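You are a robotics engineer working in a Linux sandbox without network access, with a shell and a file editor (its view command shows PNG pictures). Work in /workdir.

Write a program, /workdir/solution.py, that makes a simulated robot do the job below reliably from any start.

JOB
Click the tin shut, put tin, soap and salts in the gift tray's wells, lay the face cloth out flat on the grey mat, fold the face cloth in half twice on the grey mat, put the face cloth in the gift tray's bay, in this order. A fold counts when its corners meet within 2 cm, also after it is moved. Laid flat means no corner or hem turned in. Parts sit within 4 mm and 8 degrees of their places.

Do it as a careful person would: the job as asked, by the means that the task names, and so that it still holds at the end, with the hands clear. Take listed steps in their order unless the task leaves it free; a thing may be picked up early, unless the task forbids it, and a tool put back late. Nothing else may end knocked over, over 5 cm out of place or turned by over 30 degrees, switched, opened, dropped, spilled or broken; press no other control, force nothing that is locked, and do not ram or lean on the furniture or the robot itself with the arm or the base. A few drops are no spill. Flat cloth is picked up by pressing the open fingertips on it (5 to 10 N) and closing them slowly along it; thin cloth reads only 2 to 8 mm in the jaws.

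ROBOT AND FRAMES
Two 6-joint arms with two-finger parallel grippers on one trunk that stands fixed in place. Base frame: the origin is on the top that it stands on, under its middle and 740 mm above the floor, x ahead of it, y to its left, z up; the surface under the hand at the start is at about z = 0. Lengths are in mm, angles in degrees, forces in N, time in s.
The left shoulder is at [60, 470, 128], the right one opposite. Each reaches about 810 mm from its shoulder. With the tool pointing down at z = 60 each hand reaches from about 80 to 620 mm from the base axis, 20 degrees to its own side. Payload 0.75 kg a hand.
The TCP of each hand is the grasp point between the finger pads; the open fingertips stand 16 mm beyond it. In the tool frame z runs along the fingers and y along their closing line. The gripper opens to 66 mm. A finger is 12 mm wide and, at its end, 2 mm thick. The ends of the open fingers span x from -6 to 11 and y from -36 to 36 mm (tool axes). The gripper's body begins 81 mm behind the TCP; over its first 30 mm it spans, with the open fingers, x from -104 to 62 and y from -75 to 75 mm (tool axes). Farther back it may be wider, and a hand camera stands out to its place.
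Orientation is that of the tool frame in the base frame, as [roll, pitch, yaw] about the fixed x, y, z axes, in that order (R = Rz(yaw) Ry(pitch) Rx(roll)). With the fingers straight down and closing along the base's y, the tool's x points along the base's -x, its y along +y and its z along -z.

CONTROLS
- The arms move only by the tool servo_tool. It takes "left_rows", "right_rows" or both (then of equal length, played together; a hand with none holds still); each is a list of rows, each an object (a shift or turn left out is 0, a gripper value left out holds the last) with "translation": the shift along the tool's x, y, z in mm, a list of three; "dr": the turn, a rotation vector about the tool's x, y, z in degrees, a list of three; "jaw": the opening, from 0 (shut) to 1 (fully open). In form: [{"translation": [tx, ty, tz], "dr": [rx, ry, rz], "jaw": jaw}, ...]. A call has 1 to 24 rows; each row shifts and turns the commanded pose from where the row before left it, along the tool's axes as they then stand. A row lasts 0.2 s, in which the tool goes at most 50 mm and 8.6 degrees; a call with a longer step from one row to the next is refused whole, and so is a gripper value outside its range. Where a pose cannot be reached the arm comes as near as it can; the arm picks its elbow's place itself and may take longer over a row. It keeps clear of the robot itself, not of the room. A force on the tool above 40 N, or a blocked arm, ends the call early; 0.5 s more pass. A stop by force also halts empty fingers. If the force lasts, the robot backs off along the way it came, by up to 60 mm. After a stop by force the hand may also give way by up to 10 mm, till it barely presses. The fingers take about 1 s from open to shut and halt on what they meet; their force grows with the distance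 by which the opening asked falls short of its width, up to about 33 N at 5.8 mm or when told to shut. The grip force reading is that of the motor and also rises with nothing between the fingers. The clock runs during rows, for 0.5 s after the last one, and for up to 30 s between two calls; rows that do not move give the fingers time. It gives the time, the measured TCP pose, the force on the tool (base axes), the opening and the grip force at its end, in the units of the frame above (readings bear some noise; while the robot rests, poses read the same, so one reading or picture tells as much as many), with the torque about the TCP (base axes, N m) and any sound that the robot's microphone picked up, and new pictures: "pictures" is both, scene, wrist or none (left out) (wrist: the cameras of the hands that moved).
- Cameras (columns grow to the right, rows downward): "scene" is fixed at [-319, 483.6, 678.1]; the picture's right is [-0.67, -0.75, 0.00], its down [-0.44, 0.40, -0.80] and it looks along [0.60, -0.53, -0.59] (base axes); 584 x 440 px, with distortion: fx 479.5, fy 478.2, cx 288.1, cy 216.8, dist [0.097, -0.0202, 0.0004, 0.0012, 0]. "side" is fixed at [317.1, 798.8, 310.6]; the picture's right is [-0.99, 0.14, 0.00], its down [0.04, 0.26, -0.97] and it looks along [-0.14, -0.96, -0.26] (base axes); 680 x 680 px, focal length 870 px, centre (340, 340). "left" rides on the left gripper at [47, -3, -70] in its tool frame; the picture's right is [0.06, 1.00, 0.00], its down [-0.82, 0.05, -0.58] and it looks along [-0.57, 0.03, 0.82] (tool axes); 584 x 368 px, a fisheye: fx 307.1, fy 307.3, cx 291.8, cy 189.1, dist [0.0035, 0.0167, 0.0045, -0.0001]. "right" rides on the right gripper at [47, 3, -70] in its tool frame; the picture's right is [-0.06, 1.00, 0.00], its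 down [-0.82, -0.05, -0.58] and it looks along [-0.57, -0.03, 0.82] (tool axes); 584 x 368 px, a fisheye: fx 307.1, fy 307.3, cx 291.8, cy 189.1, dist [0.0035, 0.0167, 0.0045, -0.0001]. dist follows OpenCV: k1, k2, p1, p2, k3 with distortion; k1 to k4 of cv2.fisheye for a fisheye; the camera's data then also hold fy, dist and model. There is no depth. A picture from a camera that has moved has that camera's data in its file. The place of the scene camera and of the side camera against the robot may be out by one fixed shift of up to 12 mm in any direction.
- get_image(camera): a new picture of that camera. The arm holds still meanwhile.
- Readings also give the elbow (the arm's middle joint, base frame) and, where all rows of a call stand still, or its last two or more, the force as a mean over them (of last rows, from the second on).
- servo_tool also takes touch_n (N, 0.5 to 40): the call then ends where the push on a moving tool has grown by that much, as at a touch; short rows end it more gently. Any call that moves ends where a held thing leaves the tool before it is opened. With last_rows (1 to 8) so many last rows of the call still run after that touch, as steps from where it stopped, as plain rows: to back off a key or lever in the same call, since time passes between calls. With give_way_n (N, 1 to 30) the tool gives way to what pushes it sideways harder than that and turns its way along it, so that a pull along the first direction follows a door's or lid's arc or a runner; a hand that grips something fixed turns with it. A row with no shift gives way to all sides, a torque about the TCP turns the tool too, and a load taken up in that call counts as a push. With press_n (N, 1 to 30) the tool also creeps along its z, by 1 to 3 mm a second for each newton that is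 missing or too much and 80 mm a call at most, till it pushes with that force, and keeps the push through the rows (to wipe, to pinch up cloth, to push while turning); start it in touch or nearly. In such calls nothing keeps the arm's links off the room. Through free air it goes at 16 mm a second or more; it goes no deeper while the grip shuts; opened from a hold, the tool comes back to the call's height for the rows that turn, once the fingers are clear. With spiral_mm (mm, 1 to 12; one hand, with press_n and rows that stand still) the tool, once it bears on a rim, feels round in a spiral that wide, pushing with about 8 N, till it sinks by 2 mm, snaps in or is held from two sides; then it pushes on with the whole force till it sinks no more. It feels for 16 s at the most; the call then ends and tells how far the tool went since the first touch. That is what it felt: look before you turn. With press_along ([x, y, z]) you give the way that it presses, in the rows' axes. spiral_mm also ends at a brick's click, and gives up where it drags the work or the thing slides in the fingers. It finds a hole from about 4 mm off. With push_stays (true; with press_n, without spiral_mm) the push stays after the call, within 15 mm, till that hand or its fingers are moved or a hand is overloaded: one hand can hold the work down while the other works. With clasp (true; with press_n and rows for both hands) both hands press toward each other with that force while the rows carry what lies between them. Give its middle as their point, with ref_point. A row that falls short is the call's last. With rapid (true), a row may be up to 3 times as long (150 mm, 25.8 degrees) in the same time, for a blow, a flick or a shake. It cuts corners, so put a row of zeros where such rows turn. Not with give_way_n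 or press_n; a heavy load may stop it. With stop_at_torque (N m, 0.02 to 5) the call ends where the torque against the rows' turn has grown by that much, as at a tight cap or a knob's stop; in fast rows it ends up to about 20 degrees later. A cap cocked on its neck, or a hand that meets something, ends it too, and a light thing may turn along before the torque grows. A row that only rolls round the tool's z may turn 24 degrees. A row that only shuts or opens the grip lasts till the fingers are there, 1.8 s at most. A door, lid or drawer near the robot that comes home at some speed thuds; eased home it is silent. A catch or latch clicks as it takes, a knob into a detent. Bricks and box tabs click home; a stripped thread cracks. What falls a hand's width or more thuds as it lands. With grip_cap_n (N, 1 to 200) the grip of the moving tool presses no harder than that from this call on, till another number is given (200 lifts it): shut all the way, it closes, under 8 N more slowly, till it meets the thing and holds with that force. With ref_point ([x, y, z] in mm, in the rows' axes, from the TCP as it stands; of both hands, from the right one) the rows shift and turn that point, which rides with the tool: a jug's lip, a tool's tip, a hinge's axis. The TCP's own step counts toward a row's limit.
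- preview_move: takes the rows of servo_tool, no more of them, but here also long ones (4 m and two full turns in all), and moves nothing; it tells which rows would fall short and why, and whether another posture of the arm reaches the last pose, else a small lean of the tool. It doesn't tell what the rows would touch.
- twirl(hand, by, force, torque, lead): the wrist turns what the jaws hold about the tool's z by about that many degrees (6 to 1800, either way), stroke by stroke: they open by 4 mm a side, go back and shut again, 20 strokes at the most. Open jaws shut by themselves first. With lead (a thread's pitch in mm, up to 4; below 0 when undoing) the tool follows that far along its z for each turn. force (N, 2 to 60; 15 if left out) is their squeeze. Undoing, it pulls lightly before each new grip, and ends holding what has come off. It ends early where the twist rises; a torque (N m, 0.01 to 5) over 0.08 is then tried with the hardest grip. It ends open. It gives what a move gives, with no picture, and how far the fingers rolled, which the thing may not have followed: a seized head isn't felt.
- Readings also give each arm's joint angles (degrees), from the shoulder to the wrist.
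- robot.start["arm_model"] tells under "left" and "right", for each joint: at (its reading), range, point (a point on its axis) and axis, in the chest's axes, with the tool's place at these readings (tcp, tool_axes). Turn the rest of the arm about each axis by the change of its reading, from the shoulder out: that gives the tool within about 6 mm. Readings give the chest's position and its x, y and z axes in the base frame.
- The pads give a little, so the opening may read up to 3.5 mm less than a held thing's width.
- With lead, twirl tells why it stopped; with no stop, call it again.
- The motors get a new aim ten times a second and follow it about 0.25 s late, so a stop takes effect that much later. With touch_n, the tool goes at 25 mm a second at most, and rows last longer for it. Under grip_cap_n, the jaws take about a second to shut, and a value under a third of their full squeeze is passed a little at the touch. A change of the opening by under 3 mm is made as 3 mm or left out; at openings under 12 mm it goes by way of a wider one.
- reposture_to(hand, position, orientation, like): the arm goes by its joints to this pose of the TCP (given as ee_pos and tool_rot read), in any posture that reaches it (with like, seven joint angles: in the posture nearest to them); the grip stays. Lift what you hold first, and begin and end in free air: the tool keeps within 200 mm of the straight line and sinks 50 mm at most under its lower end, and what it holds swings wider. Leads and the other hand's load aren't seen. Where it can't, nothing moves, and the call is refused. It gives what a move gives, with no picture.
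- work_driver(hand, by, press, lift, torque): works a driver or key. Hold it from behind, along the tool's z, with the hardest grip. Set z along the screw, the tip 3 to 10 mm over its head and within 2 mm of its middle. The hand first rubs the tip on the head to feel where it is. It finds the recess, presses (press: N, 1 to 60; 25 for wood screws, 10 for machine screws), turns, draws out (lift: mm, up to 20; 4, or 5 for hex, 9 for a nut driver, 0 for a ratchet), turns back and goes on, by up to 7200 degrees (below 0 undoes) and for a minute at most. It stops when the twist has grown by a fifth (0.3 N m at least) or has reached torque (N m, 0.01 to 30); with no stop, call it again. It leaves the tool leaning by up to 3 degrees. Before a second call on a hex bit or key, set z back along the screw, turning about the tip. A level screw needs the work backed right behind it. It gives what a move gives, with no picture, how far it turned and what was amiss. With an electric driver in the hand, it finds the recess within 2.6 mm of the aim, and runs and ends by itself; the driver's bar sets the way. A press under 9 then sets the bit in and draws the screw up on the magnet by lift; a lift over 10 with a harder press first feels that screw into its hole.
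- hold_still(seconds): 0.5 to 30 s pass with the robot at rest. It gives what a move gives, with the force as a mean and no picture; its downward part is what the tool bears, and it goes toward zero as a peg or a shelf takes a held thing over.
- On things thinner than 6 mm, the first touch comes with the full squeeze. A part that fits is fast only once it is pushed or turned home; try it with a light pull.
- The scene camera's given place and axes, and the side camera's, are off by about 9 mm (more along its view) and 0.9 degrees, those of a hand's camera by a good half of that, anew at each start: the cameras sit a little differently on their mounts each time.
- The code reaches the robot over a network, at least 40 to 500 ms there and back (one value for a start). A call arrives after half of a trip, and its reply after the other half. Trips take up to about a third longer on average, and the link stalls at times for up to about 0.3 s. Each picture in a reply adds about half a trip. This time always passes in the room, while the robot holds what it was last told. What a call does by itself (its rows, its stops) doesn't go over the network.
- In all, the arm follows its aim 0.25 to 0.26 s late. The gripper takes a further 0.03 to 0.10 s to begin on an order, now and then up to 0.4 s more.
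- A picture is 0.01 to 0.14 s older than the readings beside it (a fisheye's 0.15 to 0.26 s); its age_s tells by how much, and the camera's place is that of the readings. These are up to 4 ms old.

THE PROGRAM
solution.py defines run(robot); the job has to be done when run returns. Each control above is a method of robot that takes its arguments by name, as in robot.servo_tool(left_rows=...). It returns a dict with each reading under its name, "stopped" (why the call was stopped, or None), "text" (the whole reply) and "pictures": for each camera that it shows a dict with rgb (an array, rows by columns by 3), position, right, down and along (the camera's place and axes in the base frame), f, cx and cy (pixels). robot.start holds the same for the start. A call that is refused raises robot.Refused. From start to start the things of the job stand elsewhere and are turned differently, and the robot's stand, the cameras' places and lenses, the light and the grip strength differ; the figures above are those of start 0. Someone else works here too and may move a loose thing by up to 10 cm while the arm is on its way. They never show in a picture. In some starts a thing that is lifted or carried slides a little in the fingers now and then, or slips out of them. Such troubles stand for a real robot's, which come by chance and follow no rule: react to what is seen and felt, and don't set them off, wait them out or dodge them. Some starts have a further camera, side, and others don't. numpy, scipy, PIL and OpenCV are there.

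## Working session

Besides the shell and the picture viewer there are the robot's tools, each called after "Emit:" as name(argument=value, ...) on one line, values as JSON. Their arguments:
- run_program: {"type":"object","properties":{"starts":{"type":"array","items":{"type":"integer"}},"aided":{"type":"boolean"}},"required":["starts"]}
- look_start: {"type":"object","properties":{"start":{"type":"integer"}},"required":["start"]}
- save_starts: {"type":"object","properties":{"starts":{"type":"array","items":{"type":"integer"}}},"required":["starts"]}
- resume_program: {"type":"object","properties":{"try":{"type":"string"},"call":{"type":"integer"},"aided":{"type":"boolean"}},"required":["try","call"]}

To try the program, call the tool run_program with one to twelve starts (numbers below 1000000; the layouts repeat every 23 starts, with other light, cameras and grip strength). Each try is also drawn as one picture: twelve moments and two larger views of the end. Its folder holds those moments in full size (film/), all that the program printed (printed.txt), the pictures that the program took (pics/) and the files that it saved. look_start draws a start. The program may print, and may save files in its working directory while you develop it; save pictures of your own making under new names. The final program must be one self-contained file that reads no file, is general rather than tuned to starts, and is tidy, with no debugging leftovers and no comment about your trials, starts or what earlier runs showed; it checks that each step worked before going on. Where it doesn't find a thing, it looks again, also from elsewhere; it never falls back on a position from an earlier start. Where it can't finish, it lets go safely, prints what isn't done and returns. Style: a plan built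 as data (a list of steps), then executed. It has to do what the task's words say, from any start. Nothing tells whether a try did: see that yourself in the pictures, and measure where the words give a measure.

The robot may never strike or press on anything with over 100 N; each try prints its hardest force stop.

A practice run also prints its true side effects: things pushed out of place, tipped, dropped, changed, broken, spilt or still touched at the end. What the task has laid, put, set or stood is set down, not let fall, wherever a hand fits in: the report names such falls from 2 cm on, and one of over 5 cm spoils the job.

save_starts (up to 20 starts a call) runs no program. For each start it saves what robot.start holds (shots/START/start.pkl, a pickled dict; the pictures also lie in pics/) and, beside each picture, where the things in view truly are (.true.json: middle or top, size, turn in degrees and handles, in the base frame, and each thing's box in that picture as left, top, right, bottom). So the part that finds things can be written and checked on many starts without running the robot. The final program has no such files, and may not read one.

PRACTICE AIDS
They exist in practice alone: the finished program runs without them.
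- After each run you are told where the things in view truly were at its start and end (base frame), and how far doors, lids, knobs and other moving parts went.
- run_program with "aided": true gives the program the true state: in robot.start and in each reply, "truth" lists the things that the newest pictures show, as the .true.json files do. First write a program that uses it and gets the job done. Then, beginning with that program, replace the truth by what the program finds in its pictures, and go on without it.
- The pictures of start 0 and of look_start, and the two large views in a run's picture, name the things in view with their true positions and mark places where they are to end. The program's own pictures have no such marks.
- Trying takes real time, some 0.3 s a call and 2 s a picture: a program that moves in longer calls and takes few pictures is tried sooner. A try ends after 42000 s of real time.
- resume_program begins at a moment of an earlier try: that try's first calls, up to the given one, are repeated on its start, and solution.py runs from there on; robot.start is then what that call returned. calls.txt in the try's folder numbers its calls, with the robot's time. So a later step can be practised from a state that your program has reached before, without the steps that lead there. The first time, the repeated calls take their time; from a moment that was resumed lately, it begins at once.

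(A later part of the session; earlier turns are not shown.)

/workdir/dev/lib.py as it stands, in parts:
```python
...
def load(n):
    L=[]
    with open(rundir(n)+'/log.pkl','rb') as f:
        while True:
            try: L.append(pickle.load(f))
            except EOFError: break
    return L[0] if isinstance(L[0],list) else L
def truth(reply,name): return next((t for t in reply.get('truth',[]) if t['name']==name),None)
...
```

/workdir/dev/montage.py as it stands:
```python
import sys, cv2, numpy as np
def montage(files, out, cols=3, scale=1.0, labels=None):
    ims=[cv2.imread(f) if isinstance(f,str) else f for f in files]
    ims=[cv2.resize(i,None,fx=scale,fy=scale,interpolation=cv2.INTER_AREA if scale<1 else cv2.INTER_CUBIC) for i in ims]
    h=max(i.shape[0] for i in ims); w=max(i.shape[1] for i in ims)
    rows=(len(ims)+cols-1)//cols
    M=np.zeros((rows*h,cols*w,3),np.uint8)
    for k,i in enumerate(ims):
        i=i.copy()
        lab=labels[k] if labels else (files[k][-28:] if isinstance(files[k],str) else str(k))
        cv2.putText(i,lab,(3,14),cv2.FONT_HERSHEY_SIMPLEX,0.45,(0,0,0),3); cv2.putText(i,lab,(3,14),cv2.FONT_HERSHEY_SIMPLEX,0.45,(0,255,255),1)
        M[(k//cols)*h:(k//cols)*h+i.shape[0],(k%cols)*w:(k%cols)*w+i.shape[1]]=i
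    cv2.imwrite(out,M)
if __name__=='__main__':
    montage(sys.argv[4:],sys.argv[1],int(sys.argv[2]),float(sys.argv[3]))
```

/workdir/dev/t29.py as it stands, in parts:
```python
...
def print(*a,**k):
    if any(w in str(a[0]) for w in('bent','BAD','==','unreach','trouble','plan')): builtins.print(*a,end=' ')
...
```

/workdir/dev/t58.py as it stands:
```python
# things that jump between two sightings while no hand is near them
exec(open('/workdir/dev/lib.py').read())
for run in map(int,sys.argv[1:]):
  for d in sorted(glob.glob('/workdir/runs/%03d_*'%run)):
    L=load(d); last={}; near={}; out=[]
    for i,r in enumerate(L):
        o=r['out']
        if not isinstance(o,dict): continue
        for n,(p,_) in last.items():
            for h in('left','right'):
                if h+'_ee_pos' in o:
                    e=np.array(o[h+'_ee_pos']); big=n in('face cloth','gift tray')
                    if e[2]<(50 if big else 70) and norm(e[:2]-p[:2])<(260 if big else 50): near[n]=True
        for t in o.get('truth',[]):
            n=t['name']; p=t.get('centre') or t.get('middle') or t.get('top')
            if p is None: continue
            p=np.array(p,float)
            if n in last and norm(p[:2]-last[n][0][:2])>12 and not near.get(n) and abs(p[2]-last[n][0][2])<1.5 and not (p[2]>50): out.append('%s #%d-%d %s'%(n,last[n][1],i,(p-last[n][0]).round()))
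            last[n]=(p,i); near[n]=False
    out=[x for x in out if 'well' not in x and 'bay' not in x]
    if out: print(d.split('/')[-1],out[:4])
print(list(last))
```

```bash
cd /workdir && grep -A9 -E '^#70 ' runs/042_start49/trace.txt | cut -c1-170; echo; grep -A14 -E '^#53 ' runs/051_start101/trace.txt | cut -c1-170; echo;  grep -A6 -E '^#56 ' runs/051_start104/trace.txt | cut -c1-170
```

```text
#70 t174.9 w539 L [359.5 181.3  60.3] F[-1.  1. 11.] g39.2/29  
#71 t180.1 w560 L [360.4 180.8  59.5] F[-2.  1. 17.] g39.2/29  
   felt [-0.9 -1.7  3.6 -0.2  0.1 -0.1] [-2.5  1.2 16.7]
#72 t182.3 w571 L [362.2 183.4  60. ] F[-2.  1. -4.] g39.2/28 ['left'] 
   in jaws 0.96 [-1.9 -0.4 -3. ] 39.2
   tray 47 0.59 [-0.4  0. ]
#73 t186.2 w588 L [201.5 236.   68. ] F[ 7. -7.  2.] g39.2/29 ['left'] 
   in jaws 0.96 [-0.3  0.1 -0.2] 39.2
#74 t188.1 w598 L [199.3 234.5  49.7] F[-2. -1.  3.] g39.2/29  stops so far: 1, the hardest at 42 N | stopped in row 4 (left hand): the force on the tool passed its limit
#75 t189.3 w602 L [199.4 234.8  49.7] F[-1.  2.  0.] g52.1/0  stops so far: 1, the hardest at 42 N

#53 t127.9 w400 L [163.6 238.9  58.2] F[ 0. -0.  3.] g63.6/0 ['left'] 
   tray 101 0.64 [0.4 1.1]
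   spot the soap 0.98 [ 47.8 -83.3   6. ]
#54 t129.1 w402 L [163.1 239.7  51.4] F[0. 0. 4.] g59.6/0  
#55 t130.0 w405 L [163.2 239.7  46.9] F[1. 0. 4.] g59.6/0  
#56 t131.0 w407 L [162.9 239.   41.7] F[0. 1. 4.] g59.6/0  
#57 t132.6 w413 L [162.8 238.9  41. ] F[-1.  3.  4.] g38.9/34 ['left'] 
   in jaws 0.97 [-0.1 -0.1  0.6] 38.9
#58 t135.5 w422 L [260.6 218.9  73.3] F[ 0.  0. -1.] g0.0/26 ['left'] stopped in row 9 (left hand): the held thing left the tool; the commanded pose is now the measured o
   in jaws -0.07 [0.  0.4 0.1] 0.0
#59 t136.8 w425 L [258.7 221.  109.8] F[ 0. -0. -5.] g65.9/0  
! again the soap
#60 t139.8 w431 L [147.1 239.  173.4] F[ 2. -5.  0.] g65.9/0 ['left'] 
   tray 169 0.64 [-1.1 -1.5]
   spot the salts 0.86 [49.5 15.3  6. ]

#56 t137.1 w376 L [163.8 148.6  42.8] F[ 0. -2.  4.] g59.8/0  
#57 t138.8 w384 L [163.7 149.3  41.6] F[ 0. -1.  6.] g39.0/33 ['left'] 
   in jaws 0.97 [-0.3  0.1  0.8] 39.0
#58 t142.4 w393 L [270.2 229.9  74.2] F[ 1. -1.  2.] g0.0/26 ['left'] stopped in row 12 (left hand): the held thing left the tool; the commanded pose is now the measured 
   in jaws 0.28 [ 5.4  3.  32.3] 0.0
#59 t143.8 w396 L [268.3 232.7 110.5] F[ 1.  0. -5.] g65.5/0  
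! again the soap
```

```bash
cd /workdir && awk '/^#58 /{f=1} /^#82 /{exit} f' runs/042_start49/trace.txt | cut -c1-150; python3 - <<'E'
exec(open('/workdir/dev/lib.py').read())
L=load('/workdir/runs/042_start49')
for i in range(58,80):
    o=L[i]['out']; t=truth(o,'soap bar'); r=truth(o,'gift tray')
    if t: print(i,o['left_ee_pos'],t.get('centre'),t.get('top_z'),t.get('turn'),r and r.get('centre'))
E
```

```text
#58 t153.9 w475 L [359.2 181.5  74.1] F[-0. -0. -0.] g0.0/18 ['left'] stopped in row 17 (left hand): the held thing left the tool; the commanded pose 
   in jaws 0.76 [ 0.2  0.2 23.5] 0.0
#59 t155.5 w478 L [356.7 183.6 111.6] F[-0. -0. -5.] g65.9/0  
! again the soap
#60 t158.1 w484 L [143.1 204.  171.5] F[ 3. -7.  1.] g65.9/0 ['left'] 
   tray 208 0.74 [-0.9 -0.8]
   spot the soap 0.82 [  7.6 103.8  24. ]
   spot the salts 0.94 [50.5 15.6  6. ]
#61 t161.0 w493 L [352.3 179.9 101.4] F[-2.  1.  2.] g65.9/0 ['left'] 
   tray 80 0.83 [-0.6 -0.5]
   spot the soap 0.85 [  9.6 104.9  24. ]
#62 t162.9 w498 L [359.6 179.2  79.8] F[ 2. -1.  3.] g65.9/0 ['left'] 
   tray 47 0.64 [-0.6  0.1]
   spot the soap 0.84 [ 10.2 104.5  24. ]
#63 t164.6 w501 L [358.6 180.   65.1] F[ 1. -2.  3.] g59.9/0  
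#64 t165.8 w504 L [357.9 180.6  60.8] F[ 2. -2.  2.] g59.9/0  
#65 t167.0 w506 L [358.8 180.3  56.6] F[ 1. -0.  3.] g59.9/0  
#66 t168.8 w514 L [359.7 181.3  55.9] F[ 2. -2.  5.] g39.2/29 ['left'] 
   in jaws 0.97 [-2.  -0.  11.3] 39.2
#67 t171.0 w525 L [359.6 183.4  66.3] F[ 1. -2. -3.] g39.2/29 ['left'] 
   in jaws 0.97 [ 0.3 -0.  -0.2] 39.2
   tray 45 0.54 [0.6 0.1]
#68 t172.5 w530 L [362.3 182.7  66.4] F[-1.  1. -0.] g39.2/29  
#69 t173.7 w534 L [361.2 182.   64.3] F[-0. -0.  5.] g39.2/29  
#70 t174.9 w539 L [359.5 181.3  60.3] F[-1.  1. 11.] g39.2/29  
#71 t180.1 w560 L [360.4 180.8  59.5] F[-2.  1. 17.] g39.2/29  
   felt [-0.9 -1.7  3.6 -0.2  0.1 -0.1] [-2.5  1.2 16.7]
#72 t182.3 w571 L [362.2 183.4  60. ] F[-2.  1. -4.] g39.2/28 ['left'] 
   in jaws 0.96 [-1.9 -0.4 -3. ] 39.2
   tray 47 0.59 [-0.4  0. ]
#73 t186.2 w588 L [201.5 236.   68. ] F[ 7. -7.  2.] g39.2/29 ['left'] 
   in jaws 0.96 [-0.3  0.1 -0.2] 39.2
#74 t188.1 w598 L [199.3 234.5  49.7] F[-2. -1.  3.] g39.2/29  stops so far: 1, the hardest at 42 N | stopped in row 4 (left hand): the force on the t
#75 t189.3 w602 L [199.4 234.8  49.7] F[-1.  2.  0.] g52.1/0  stops so far: 1, the hardest at 42 N
#76 t190.9 w605 L [200.6 233.2 114.1] F[ 0. -0. -4.] g52.1/0  stops so far: 1, the hardest at 42 N
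! again the soap
#77 t192.7 w612 L [141.2 206.9 170.7] F[-3.  6. -4.] g65.9/0 ['left'] stops so far: 1, the hardest at 42 N
   tray 98 0.64 [ -30.  -163.5]
   spot the soap 0.92 [  4.3 109.4   6. ]
   spot the salts 0.00 [ 83.5 178.5   6. ]
#78 t195.9 w623 L [203.6 234.3 103.2] F[ 1. -2.  3.] g65.9/0 ['left'] stops so far: 1, the hardest at 42 N
   tray 58 0.65 [-0.9  0.1]
   spot the soap 0.87 [  7.8 104.4  24. ]
#79 t198.2 w630 L [201.  232.8  59.7] F[ 1. -1.  4.] g65.9/0 ['left'] stops so far: 1, the hardest at 42 N
   tray 53 0.70 [-0.1 -0.2]
   spot the soap 0.82 [  9.2 104.1  24. ]
#80 t199.7 w634 L [201.  232.9  53. ] F[ 2. -1.  4.] g59.9/0  stops so far: 1, the hardest at 42 N
#81 t200.8 w637 L [199.7 232.2  46.7] F[-0. -2.  3.] g59.9/0  stops so far: 1, the hardest at 42 N
58 [359.2, 181.5, 74.1] [354.0, 175.0, 28.0] None None [250.0, 194.0, 12.0]
59 [356.7, 183.6, 111.6] [354.0, 175.0, 28.0] None None [250.0, 194.0, 12.0]
60 [143.1, 204.0, 171.5] [354.0, 175.0, 28.0] None None [250.0, 194.0, 12.0]
61 [352.3, 179.9, 101.4] [354.0, 175.0, 28.0] None None [250.0, 194.0, 12.0]
62 [359.6, 179.2, 79.8] [354.0, 175.0, 28.0] None None [250.0, 194.0, 12.0]
63 [358.6, 180.0, 65.1] [354.0, 175.0, 28.0] None None [250.0, 194.0, 12.0]
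64 [357.9, 180.6, 60.8] [354.0, 175.0, 28.0] None None [250.0, 194.0, 12.0]
65 [358.8, 180.3, 56.6] [354.0, 175.0, 28.0] None None [250.0, 194.0, 12.0]
66 [359.7, 181.3, 55.9] [354.0, 175.0, 28.0] None None [250.0, 194.0, 12.0]
67 [359.6, 183.4, 66.3] [355.0, 177.0, 39.0] None None [250.0, 194.0, 12.0]
68 [362.3, 182.7, 66.4] [358.0, 176.0, 39.0] None None [250.0, 194.0, 12.0]
69 [361.2, 182.0, 64.3] [357.0, 175.0, 37.0] None None [250.0, 194.0, 12.0]
70 [359.5, 181.3, 60.3] [357.0, 175.0, 33.0] None None [250.0, 194.0, 12.0]
71 [360.4, 180.8, 59.5] [357.0, 174.0, 33.0] None None [250.0, 194.0, 12.0]
72 [362.2, 183.4, 60.0] [359.0, 177.0, 34.0] None None [250.0, 194.0, 12.0]
73 [201.5, 236.0, 68.0] [198.0, 227.0, 42.0] None None [98.0, 241.0, 12.0]
74 [199.3, 234.5, 49.7] [194.0, 226.0, 28.0] None None [91.0, 242.0, 12.0]
75 [199.4, 234.8, 49.7] [194.0, 226.0, 28.0] None None [91.0, 242.0, 12.0]
76 [200.6, 233.2, 114.1] [194.0, 226.0, 28.0] None None [91.0, 242.0, 12.0]
77 [141.2, 206.9, 170.7] [194.0, 226.0, 28.0] None None [91.0, 242.0, 12.0]
78 [203.6, 234.3, 103.2] [194.0, 226.0, 28.0] None None [91.0, 242.0, 12.0]
79 [201.0, 232.8, 59.7] [194.0, 226.0, 28.0] None None [91.0, 242.0, 12.0]
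```

```bash
cd /workdir
python3 dev/t36.py 51:75,51:104,51:106,51:99 took:2,hang,laid,free 4 0.8 130
```

```text
(no output)
```

View /workdir/tmp/m1.png

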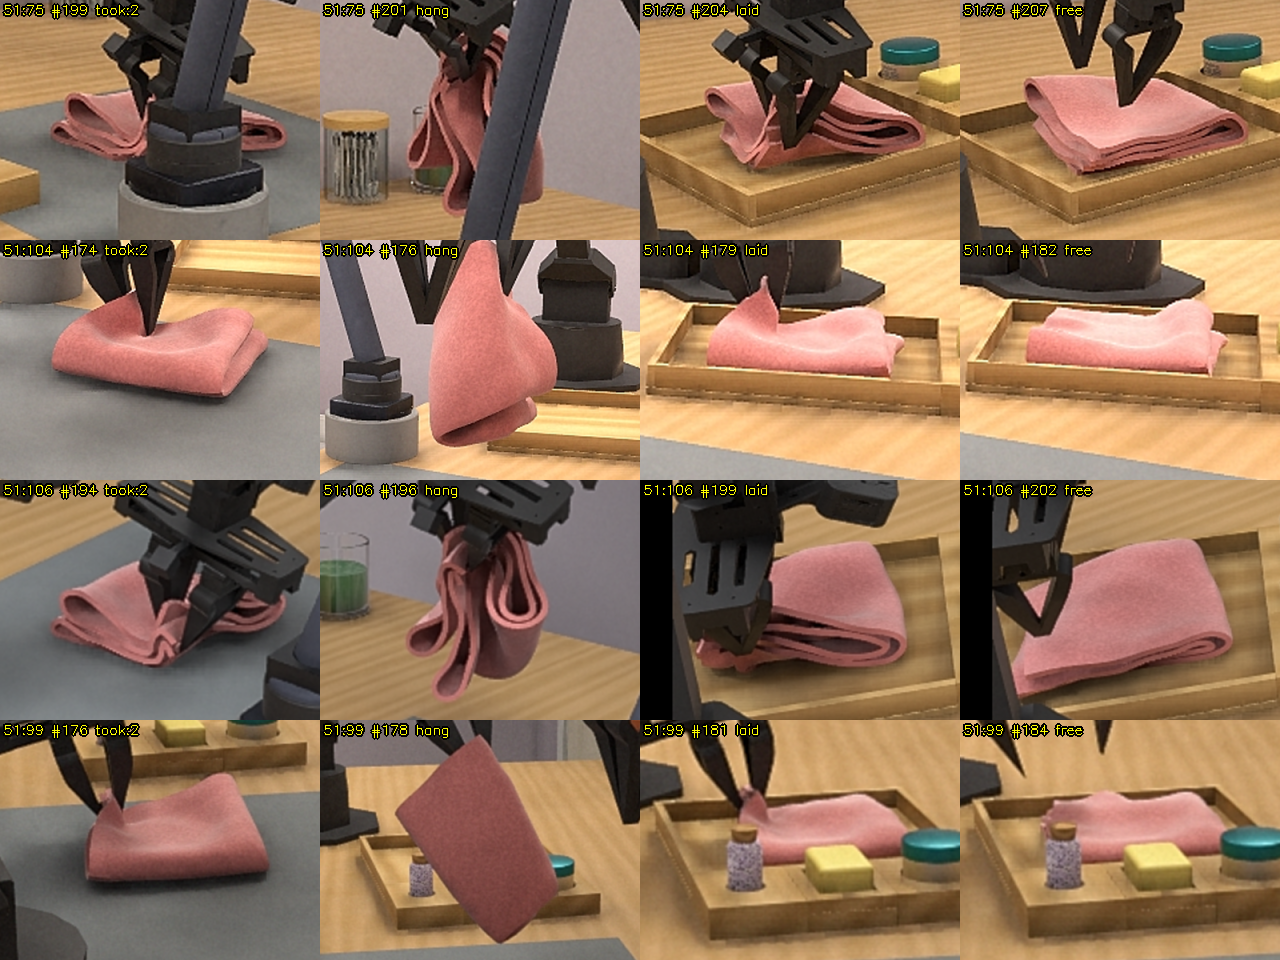

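```bash
cd /workdir && for d in runs/050_* runs/051_* runs/064_*; do echo -n "${d#*start} "; grep -E '^!  (strip|square|bay|wiped)' $d/trace.txt | sed -E 's/^!  wiped.*<4:([0-9]+).*/W\1/; s/^!  bay <4:([0-9]+).*>/bay B\1/; s/^!  //; s/\.( |\])/\1/g' | tr '\n' ' ' | cut -c1-170; echo; done | grep -v '^$'
```

```text
69 strip [283 143 276 138] 3.6 W17 square [135 142 147 140] 2.9 bay B22 [137 138 142 140] 5.3 [-10  -9] 
72 strip [281 139 279 135] 3.9 W13 square [136 139 142 141] 2.5 bay B20 [138 148 136 133] 18.3 [-1  7] 
74 
75 
77 strip [285 141 279 138] 2.7 W20 square [137 145 144 142] 3.3 bay B24 [128 146 136 139] 8.7 [  4 -12] 
79 strip [283 137 279 139] 2.1 W17 square [141 145 148 139] 10.9 bay B26 [146 142 148 138] 12.4 [10 13] 
80 strip [286 141 279 135] 2.6 W28 square [136 148 149 142] 7.3 bay B37 [138 138 145 137] 14.6 [1 4] 
82 strip [283 140 281 143] 3.3 W17 square [140 139 144 138] 3.3 bay B16 [140 141 131 138] 4.4 [ 1 -6] 
83 strip [287 140 287 143] 7.2 W32 square [147 141 145 135] 5.8 bay B24 [127 131 146 137] 10.1 [-11   4] 
85 strip [285 140 281 136] 3.1 W23 square [137 141 151 137] 2.6 bay B18 [142 142 142 140] 7.3 [ 7 -1] 
87 strip [284 139 280 141] 4.1 W15 square [137 138 147 139] 2.6 bay B18 [139 141 144 137] 7.0 [-9  0] 
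88 
101 strip [286 142 291 139] 12.3 W33 square [144 161 145 140] 14.1 bay B38 [138 155 138 137] 11.2 [-8 13] 
104 strip [284 140 281 139] 7.4 W18 square [138 140 144 142] 6.9 bay B20 [141 143 130 136] 6.4 [8 2] 
106 strip [284 141 286 141] 9.1 W16 square [139 140 149 137] 3.2 bay B50 [119 129 147 142] 8.5 [ 16 -23] 
107 strip [281 139 293 138] 11.6 W25 square [137 144 149 137] 6.4 bay B24 [141 139 138 137] 5.3 [10 -7] 
109 strip [286 139 290 136] 11.6 W19 square [141 134 143 145] 4.5 bay B14 [132 136 140 147] 4.9 [-6 -2] 
74 strip [283 139 293 143] 9.2 W23 square [142 136 149 142] 2.3 bay B20 [134 131 144 141] 2.7 [-2 -1] 
75 strip [283 139 283 141] 6.7 W11 square [141 137 140 141] 4.5 bay B21 [136 138 134 141] 4.5 [-6  9] 
88 strip [284 142 291 138] 15.8 W23 square [137 137 147 141] 6.6 bay B28 [130 129 121 142] 59.1 [-20  -3] 
93 strip [283 140 302 140] 17.1 W28 square [139 142 146 138] 4.5 bay B26 [146 133 139 139] 5.6 [-11   3] 
94 strip [288 142 299 139] 14.8 W31 square [142 144 157 136] 19.6 bay B32 [130 133 141 142] 6.8 [ 1 -1] 
96 strip [281 142 276 129] 5.3 W99 square [145 134 156 145] 6.1 bay <0.23 [153 173  19  48]> [160 135 158 121] 37.4 [10  2] 
99 strip [284 142 278 138] 5.8 W27 square [142 160 148 136] 13.4 bay B22 [129 142 144 142] 6.0 [ 8 -9] 
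138 strip [284 142 278 140] 4.3 W18 square [134 136 152 144] 5.0 
140 strip [281 138 277 140] 3.7 W59 square [141 137 147 147] 6.1 
141 strip [283 142 281 138] 7.4 W18 square [138 136 147 137] 5.4 
142 strip [283 148 283 138] 8.1 W23 square [138 147 143 143] 3.7 
144 strip [285 141 291 140] 10.4 W17 square [138 135 147 138] 2.7 
145 strip [284 141 280 137] 3.9 W15 square [137 136 150 141] 2.2 
147 strip [280 141 275 138] 3.5 W17 square [136 133 151 143] 1.9 
148 strip [282 141 286 138] 11.4 W19 square [137 135 146 139] 5.4 
149 strip [284 143 278 139] 3.6 W18 square [137 141 147 142] 5.0 
150 strip [283 140 277 138] 2.7 W19 square [135 135 154 140] 2.8 
151 strip [282 142 283 139] 6.7 W18 square [138 139 143 140] 7.4 
154 strip [286 142 282 136] 4.0 W15 square [137 138 149 141] 3.5 
```

```bash
cd /workdir; wc -l src/*.py; ls dev
```

```text
   291 src/a_base.py
    86 src/b_rig.py
   229 src/c_edges.py
   250 src/d_world.py
   174 src/e_cloth_view.py
   147 src/f_parts_view.py
   368 src/g_packer.py
   265 src/h_hands.py
   257 src/i_folder.py
    56 src/z_plan.py
  2123 total
build.sh
cals.json
cals.py
dry.py
e1.py
e10.py
e11.py
e12.py
e13.py
e14.py
e15.py
e16.py
e17.py
e18.py
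e19.py
e2.py
e20.py
e21.py
e22.py
e23.py
e24.py
e25.py
e26.py
e3.py
e4.py
e5.py
e6.py
e7.py
e8.py
e9.py
ed.py
final.sh
geo.py
kin.py
lib.py
logwrap.py
matfit.py
mkcal.py
mkrs.py
montage.py
pics.py
rp.py
rs.py
seq.py
snap.py
stage.py
sum.py
t1.py
t10.py
t11.py
t12.py
t13.py
t14.py
t15.py
t16.py
t17.py
t18.py
t19.py
t2.py
t20.py
t21.py
t22.py
t23.py
t24.py
t25.py
t26.py
t27.py
t28.py
t29.py
t3.py
t30.py
t31.py
t32.py
t33.py
t34.py
t35.py
t36.py
t37.py
t38.py
t39.py
t4.py
t40.py
t41.py
t42.py
t43.py
t44.py
t45.py
t46.py
t47.py
t48.py
t49.py
t5.py
t50.py
t51.py
t52.py
t53.py
t54.py
t55.py
t56.py
t57.py
t58.py
t6.py
t7.py
t8.py
t9.py
tags.py
tell.py
trayfit.py
u.py
v.py
w.py
x.py
xlib.py
y.py
```

```bash
cd /workdir; cat src/i_folder.py
```

```text
# ---------------------------------------------------------------- laying out, folding and packing the cloth

class Folder:
    """The steps with the face cloth."""

    SKEW, OVER_RIGHT, OVER_LEFT, FOLDED_X = 10.0, 4.0, -7.0, 150.0
    INSET, SIDES, HANG, DEPTH = 50, (1, 0), 70, 26
    LAYING = ((165, 210, 1), (165, 165, 1), (150, 125, 1), (100, 75, 0.7), (50, 33, 0.35), (16, 10, 0.2), (0, 0, 0.15))

    def __init__(self, world, packer):
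        self.world, self.packer, self.hands = world, packer, Hands(world)
        self.left, self.right = world.arms
        self.tray_home = self.goal = self.view = None

    # ------------------------------------------------------------ room on the mat

    def tray_edge(self):
        """How far to the right the tray reaches."""
        return carry(self.world.tray, raised(box_corners((0, 0), TRAY_SIZE), 0))[:, 1].min()

    def make_room(self):
        """Choose the cloth's place on the mat, and slide the tray off it if need be."""
        mat, slack = self.world.mat[:2, 3], (np.array(MAT_SIZE) - CLOTH_SIDE) / 2 - 14
        beside = self.tray_edge() - CLOTH_SIDE / 2 - 18
        self.goal = np.clip([215, beside if -186 < beside < -150 else -150], mat - slack, mat + slack)
        lack = self.goal[1] - beside
        if lack > 3:
            self.tray_home = self.world.tray[:2, 3] if self.tray_home is None else self.tray_home
            self.packer.slide_tray(self.world.tray[:2, 3] + [0, lack + 25])

    def put_tray_back(self):
        if self.tray_home is not None:
            self.packer.slide_tray(self.tray_home)

    # ------------------------------------------------------------ seeing

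    def find(self, point=None, height=CLOTH_HEIGHT, scale=1.0):
        """Look at the cloth where it is expected, else all over the table."""
        spots = [(self.right, self.goal + offset) for offset in ([80, -280], [0, 0], [220, -100], [120, -450])]
        spots += [(self.left, self.world.tray[:2, 3]), (self.left, np.array([400.0, 150.0]))]
        for arm, spot in ([] if point is None else [(self.right, point)]) + spots:
            self.view = self.hands.view(arm, spot, height, scale)
            if self.view is not None:
                return self.view
            scale = 1.0
        raise Trouble("the face cloth could not be found")

    def lies_flat(self):
        sheet = Sheet(self.view.outline)
        print("!  sheet %.2f" % (self.view.area / CLOTH_SIDE ** 2), sheet.sides.round(), "%.1f" % sheet.misfit, self.view.whole, tell(self))  # DEBUG
        return self.view.whole and sheet.misfit < 13 and np.abs(sheet.sides - CLOTH_SIDE).max() < 12

    def overhang(self, sheet):
        return outside_box(carry(inverse(self.world.mat), raised(sheet.corners, 0)), (0, 0), MAT_SIZE).max()

    # ------------------------------------------------------------ laying out

    def draw_out(self):
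        """Draw the heap by its best corner to the far left of the mat."""
        end = np.array([425.0, min(max(self.goal[1] + 115, -25), self.tray_edge() - 30)])
        corners = [corner for corner in self.view.corners() if corner.flaw < 6]
        print("   corners", [(c.point.round(), round(c.inward), round(float(c.flaw), 1)) for c in corners])  # DEBUG
        if corners:
            start = min(corners, key=lambda corner: corner.flaw + norm(corner.point - end) / 40).inside(22)
        else:
            start = self.view.front(unit(end - self.view.middle), 18)
        self.hands.slide({self.right: (start, end)})
        self.find(end + unit(start - end) * 150)

    def near_hem(self):
        """Two neighbouring corners, left and right, by which both hands can draw the cloth to its place."""
        corners = [corner for corner in self.view.corners() if corner.flaw < 6]
        print("   corners", [(c.point.round(), round(c.inward), round(float(c.flaw), 1)) for c in corners])  # DEBUG
        pairs = [(a, b) for a in corners for b in corners
                 if 200 < norm(a.point - b.point) < 295 and abs(wrap(bearing(a.point - b.point) - 90)) < 60
                 and (self.view.middle - a.point) @ across(b.point - a.point) > 0
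                 and self.hands.leaned(self.left, stance(a.inside(24), 0, -90), most=30) is not None]
        return min(pairs, default=None,
                   key=lambda pair: pair[0].flaw + pair[1].flaw + abs(bearing(pair[0].point - pair[1].point) - 90) / 3)

    def spread(self, hem):
        """Draw the hem taut and square to the mat, then toward the robot."""
        starts = [corner.inside(24) for corner in hem]
        ends = np.array([102.0, self.goal[1]]) + [[0, 133], [0, -128]]
        x = max(min(start[0] for start in starts) - 10, ends[0][0])
        self.hands.slide({arm: (start, np.array([x, end[1]]), end)
                          for arm, start, end in zip((self.left, self.right), starts, ends)})
        self.find(self.goal)

    def free_run(self, start, way, most):
        """How far a fingertip can draw the cloth that way before it nears the tray, the robot or the wall."""
        for length in range(0, int(most), 5):
            point = start + way * (length + 5)
            if (point[0] > 530 and way[0] > 0 or point[0] < (110 if point[1] > -130 else 40) and way[0] < 0
                    or point[1] > self.tray_edge() - 28 and way[1] > 0 or point[1] < -580 and way[1] < 0
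                    or not 175 < norm(point - self.right.base) < 660):
                return length
        return most

    def draw(self, way, length):
        start = self.view.front(way, 18)
        shift = way * self.free_run(start, way, length)
        print("!  draw", start.round(), shift.round())  # DEBUG
        self.hands.slide({self.right: (start, start + shift)})
        self.find(self.view.middle + shift)

    def move_by(self, shift):
        """Draw the flat cloth by a shift, or by as much of it as there is room for."""
        def gain(way):
            wanted = max(shift @ way, 0)
            return wanted ** 2 - (wanted - min(self.free_run(self.view.front(way, 18), way, wanted), wanted)) ** 2

        way = max((heading(bearing(shift) + more) for more in sorted(range(-60, 61, 15), key=abs)), key=gain)
        self.draw(way, shift @ way + 8)

    def unroll(self):
        """Draw the cloth away from what is turned under, which rolls out behind it."""
        square = self.view.full_square()
        rim = np.vstack([line_edge(a, b, 10)[:, :2] for a, b in zip(square, np.roll(square, -1, 0))] + [square])
        lack = np.maximum(outside_polygon(rim, self.view.outline), 0.1)
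        way = -unit(lack ** 2 @ (rim - square.mean(0)))
        length = 2 * lack.max() + 90
        short = length - self.free_run(self.view.front(way, 18), way, length)
        if short > 30:
            self.draw(-way, short)
        self.draw(way, length)

    def lay_flat(self):
        self.find()
        self.draw_out()
        self.smooth()

    def smooth(self):
        spread = False
        for attempt in range(8):
            if self.lies_flat():
                sheet = Sheet(self.view.outline)
                shift, askew = self.goal - sheet.middle, abs(bearing(sheet.ahead))
                print("!  place", shift.round(), round(askew), round(self.overhang(sheet)))  # DEBUG
                if askew < 11 and np.all(np.abs(shift) < [32, 22]) and self.overhang(sheet) < 3 * attempt + 2:
                    return
                if askew < 7:
                    self.move_by(shift)
                elif shift[0] < -45 and self.near_hem():
                    self.spread((sheet.corner(2), sheet.corner(3)))
                else:
                    self.move_by(shift + [90, 0])
            elif self.near_hem() and not spread:
                self.spread(self.near_hem())
                spread = True
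            else:
                self.unroll()
        raise Trouble("the face cloth would not lie flat")

    # ------------------------------------------------------------ folding

    def fold_once(self):
        """Turn the far hem over toward the robot, askew by what the second fold will take back."""
        sheet = Sheet(self.view.outline)
        far_right, far_left, near_left, near_right = sheet.corners
        side = unit(near_left - near_right)
        way, twist = across(side), math.degrees((self.OVER_LEFT - self.OVER_RIGHT) / CLOTH_SIDE)
        hems = [Hem(self.left, (far_left, far_right), (near_left, near_right), 25, 1,
                    side * self.SKEW + way * self.OVER_LEFT, twist),
                Hem(self.right, (far_right, far_left), (near_right, near_left), 25, 1,
                    side * self.SKEW + way * self.OVER_RIGHT, twist)]
        self.hands.turn_over(hems, self.FOLDED_X - min(near_left[0], near_right[0]) - Hem.DRAG)
        self.find(hems[0].lying - side * 140 - way * 70, 2 * LAYER - 3, 0.8)
        strip = Sheet(self.view.outline)
        print("!  strip", strip.sides.round(), "%.1f" % strip.misfit)  # DEBUG
        if strip.misfit > 14 or strip.size[0] > 160 or not 265 < strip.size[1] < 300:
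            raise Trouble("the first fold's corners do not meet")

    def fold_twice(self):
        """Turn the strip's right end over onto its left end."""
        strip = Sheet(self.view.outline)
        far_right, far_left, near_left, near_right = strip.corners
        hem = Hem(self.right, (near_right, far_right), (near_left, far_left), self.INSET, 2, length=strip.size[1])
        self.hands.turn_over([hem], min(near_left[1] + 70 - self.tray_edge(), near_right[1] + 335, 50))
        self.hands.wipe(hem)
        self.find(hem.lying + (hem.along - hem.way) * 70, 3 * LAYER, 0.65)
        square = Sheet(self.view.outline)
        print("!  square", square.sides.round(), "%.1f" % square.misfit)  # DEBUG
        if square.misfit > 16 or square.size.max() > 165:
            raise Trouble("the second fold's corners do not meet")

    # ------------------------------------------------------------ packing

    def corner_grip(self, square):
        """A pose that pinches an open edge beside the four corners, and the way from there into the cloth."""
        corner, arm = square.corners[2], self.left
        legs = unit(square.corners[[1, 3]] - corner)
        for side, tilt, flip in product(self.SIDES, sorted(range(-28, 29, 4), key=abs), (0, 180)):
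            along, inward = legs[side], legs[1 - side]
            point = corner + along * 31 + inward * self.DEPTH
            pose = swung(stance(point, 0, arm.facing(point, bearing(along) + flip), along * tilt), inward * 13)
            if all(self.hands.fits(arm, shifted(pose, up=up)) for up in (0, 60)):
                return pose, inward
        raise Trouble("the folded face cloth is out of reach")

    def way_into_bay(self, grip, inward, diagonal, middle):
        """A path that lays the hanging cloth along a diagonal of the bay; `middle` is from the grip.
        The hand leans so as to keep the bend that the pinch has made, else the layers would shift."""
        hands, tray, choices = self.hands, self.world.tray, []
        for quarter in range(4):
            spin = bearing(tray[:, 0]) + 45 + 90 * quarter - bearing(diagonal)
            turned = turn([0, 0, spin])[:2, :2]
            point = carry(tray, raised(BAY_CENTRE, 0))[:2] - turned @ middle
            end = stance(point, BAY_FLOOR + 13, self.left.facing(point, grip[3] + spin), turned @ grip[4:])
            for lean in range(self.HANG, -1, -10):
                wished = [swung(shifted(end, turned @ diagonal * run, rise), -turned @ inward * lean * share)
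                          for run, rise, share in self.LAYING]
                path = [hands.leaned(self.left, pose, most=9 if lean else 21) for pose in wished]
                if all(pose is not None for pose in path):
                    added = norm(np.subtract(path, wished)[:, 4:]).max()
                    choices.append((abs(end[3] - grip[3]) + 8 * added - 5 * lean, path))
                    break
        if not choices:
            raise Trouble("the bay is out of reach")
        return min(choices, key=lambda choice: choice[0])[1]

    def pack(self):
        """Take the folded cloth by its four corners, so that they stay together, and lay it in the bay."""
        hands, arm, square = self.hands, self.left, Sheet(self.view.outline)
        self.packer.find_tray()
        corner, diagonal = square.corners[2], unit(square.middle - square.corners[2])
        grip, inward = self.corner_grip(square)
        path = self.way_into_bay(grip, inward, diagonal, square.middle - grip[:2] - inward * 15)
        self.world.park(self.right)
        self.world.travel(arm, shifted(grip, up=60), jaw=FULL_GAP, rest=2, pictures="wrist")
        seen = hands.close_view(arm, 2.5 * LAYER).corner_near(corner, unit(square.corners[[1, 3]] - corner) * 70)
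        print("!  stack", grip.round(), None if seen is None else (seen - corner).round(1), uv(self, across(square.ahead), seen))  # DEBUG
        if seen is None:
            raise Trouble("the folded face cloth is not where it was")
        grip = shifted(grip, seen - corner)
        hands.pinch({arm: grip}, 14, 6, FULL_GAP)
        print("!  took", arm.gap, (arm.pose() - grip)[:3].round(), tell(self))  # DEBUG
        hands.carry({arm: [hands.reach(arm, shifted(grip, diagonal * run, rise))
                           for run, rise in ((3, 45), (25, 110), (70, 180), (90, 225))]}, 90)
        print("!  hang", arm.gap, tell(self), path[0].round(), path[-1].round())  # DEBUG
        self.world.travel(arm, path[0], height=225, speed=120)
        hands.carry({arm: path[1:]}, 90)
        print("!  laid", arm.gap, tell(self))  # DEBUG
        hands.rig.stay([arm], 5, jaw=FULL_GAP)
        hands.rise([arm])
        T = turn([0, 0, path[-1][3] - grip[3]])[:2, :2]  # DEBUG
        print("!  free", tell(self, T @ across(square.ahead)))  # DEBUG
        self.view = hands.view(arm, carry(self.world.tray, raised(BAY_CENTRE, 0))[:2], BAY_FLOOR + 3 * LAYER, 0.65)
        print("!  bay", tell(self, unit(turn([0, 0, path[-1][3] - grip[3]])[:2, :2] @ across(square.ahead))), Sheet(self.view.outline).sides.round(), "%.1f" % Sheet(self.view.outline).misfit, (carry(inverse(self.world.tray), raised(self.view.middle, 0))[:2] - BAY_CENTRE).round())  # DEBUG
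        square = self.view and Sheet(self.view.outline)
        if not square or outside_box(carry(inverse(self.world.tray), raised(self.view.outline, 0)),
                                     BAY_CENTRE, BAY_SIZE).max() > 6:
            raise Trouble("the face cloth does not lie in the bay")
        if square.misfit > 16 or square.size.max() > 165:
            raise Trouble("the face cloth's corners have come apart")
```

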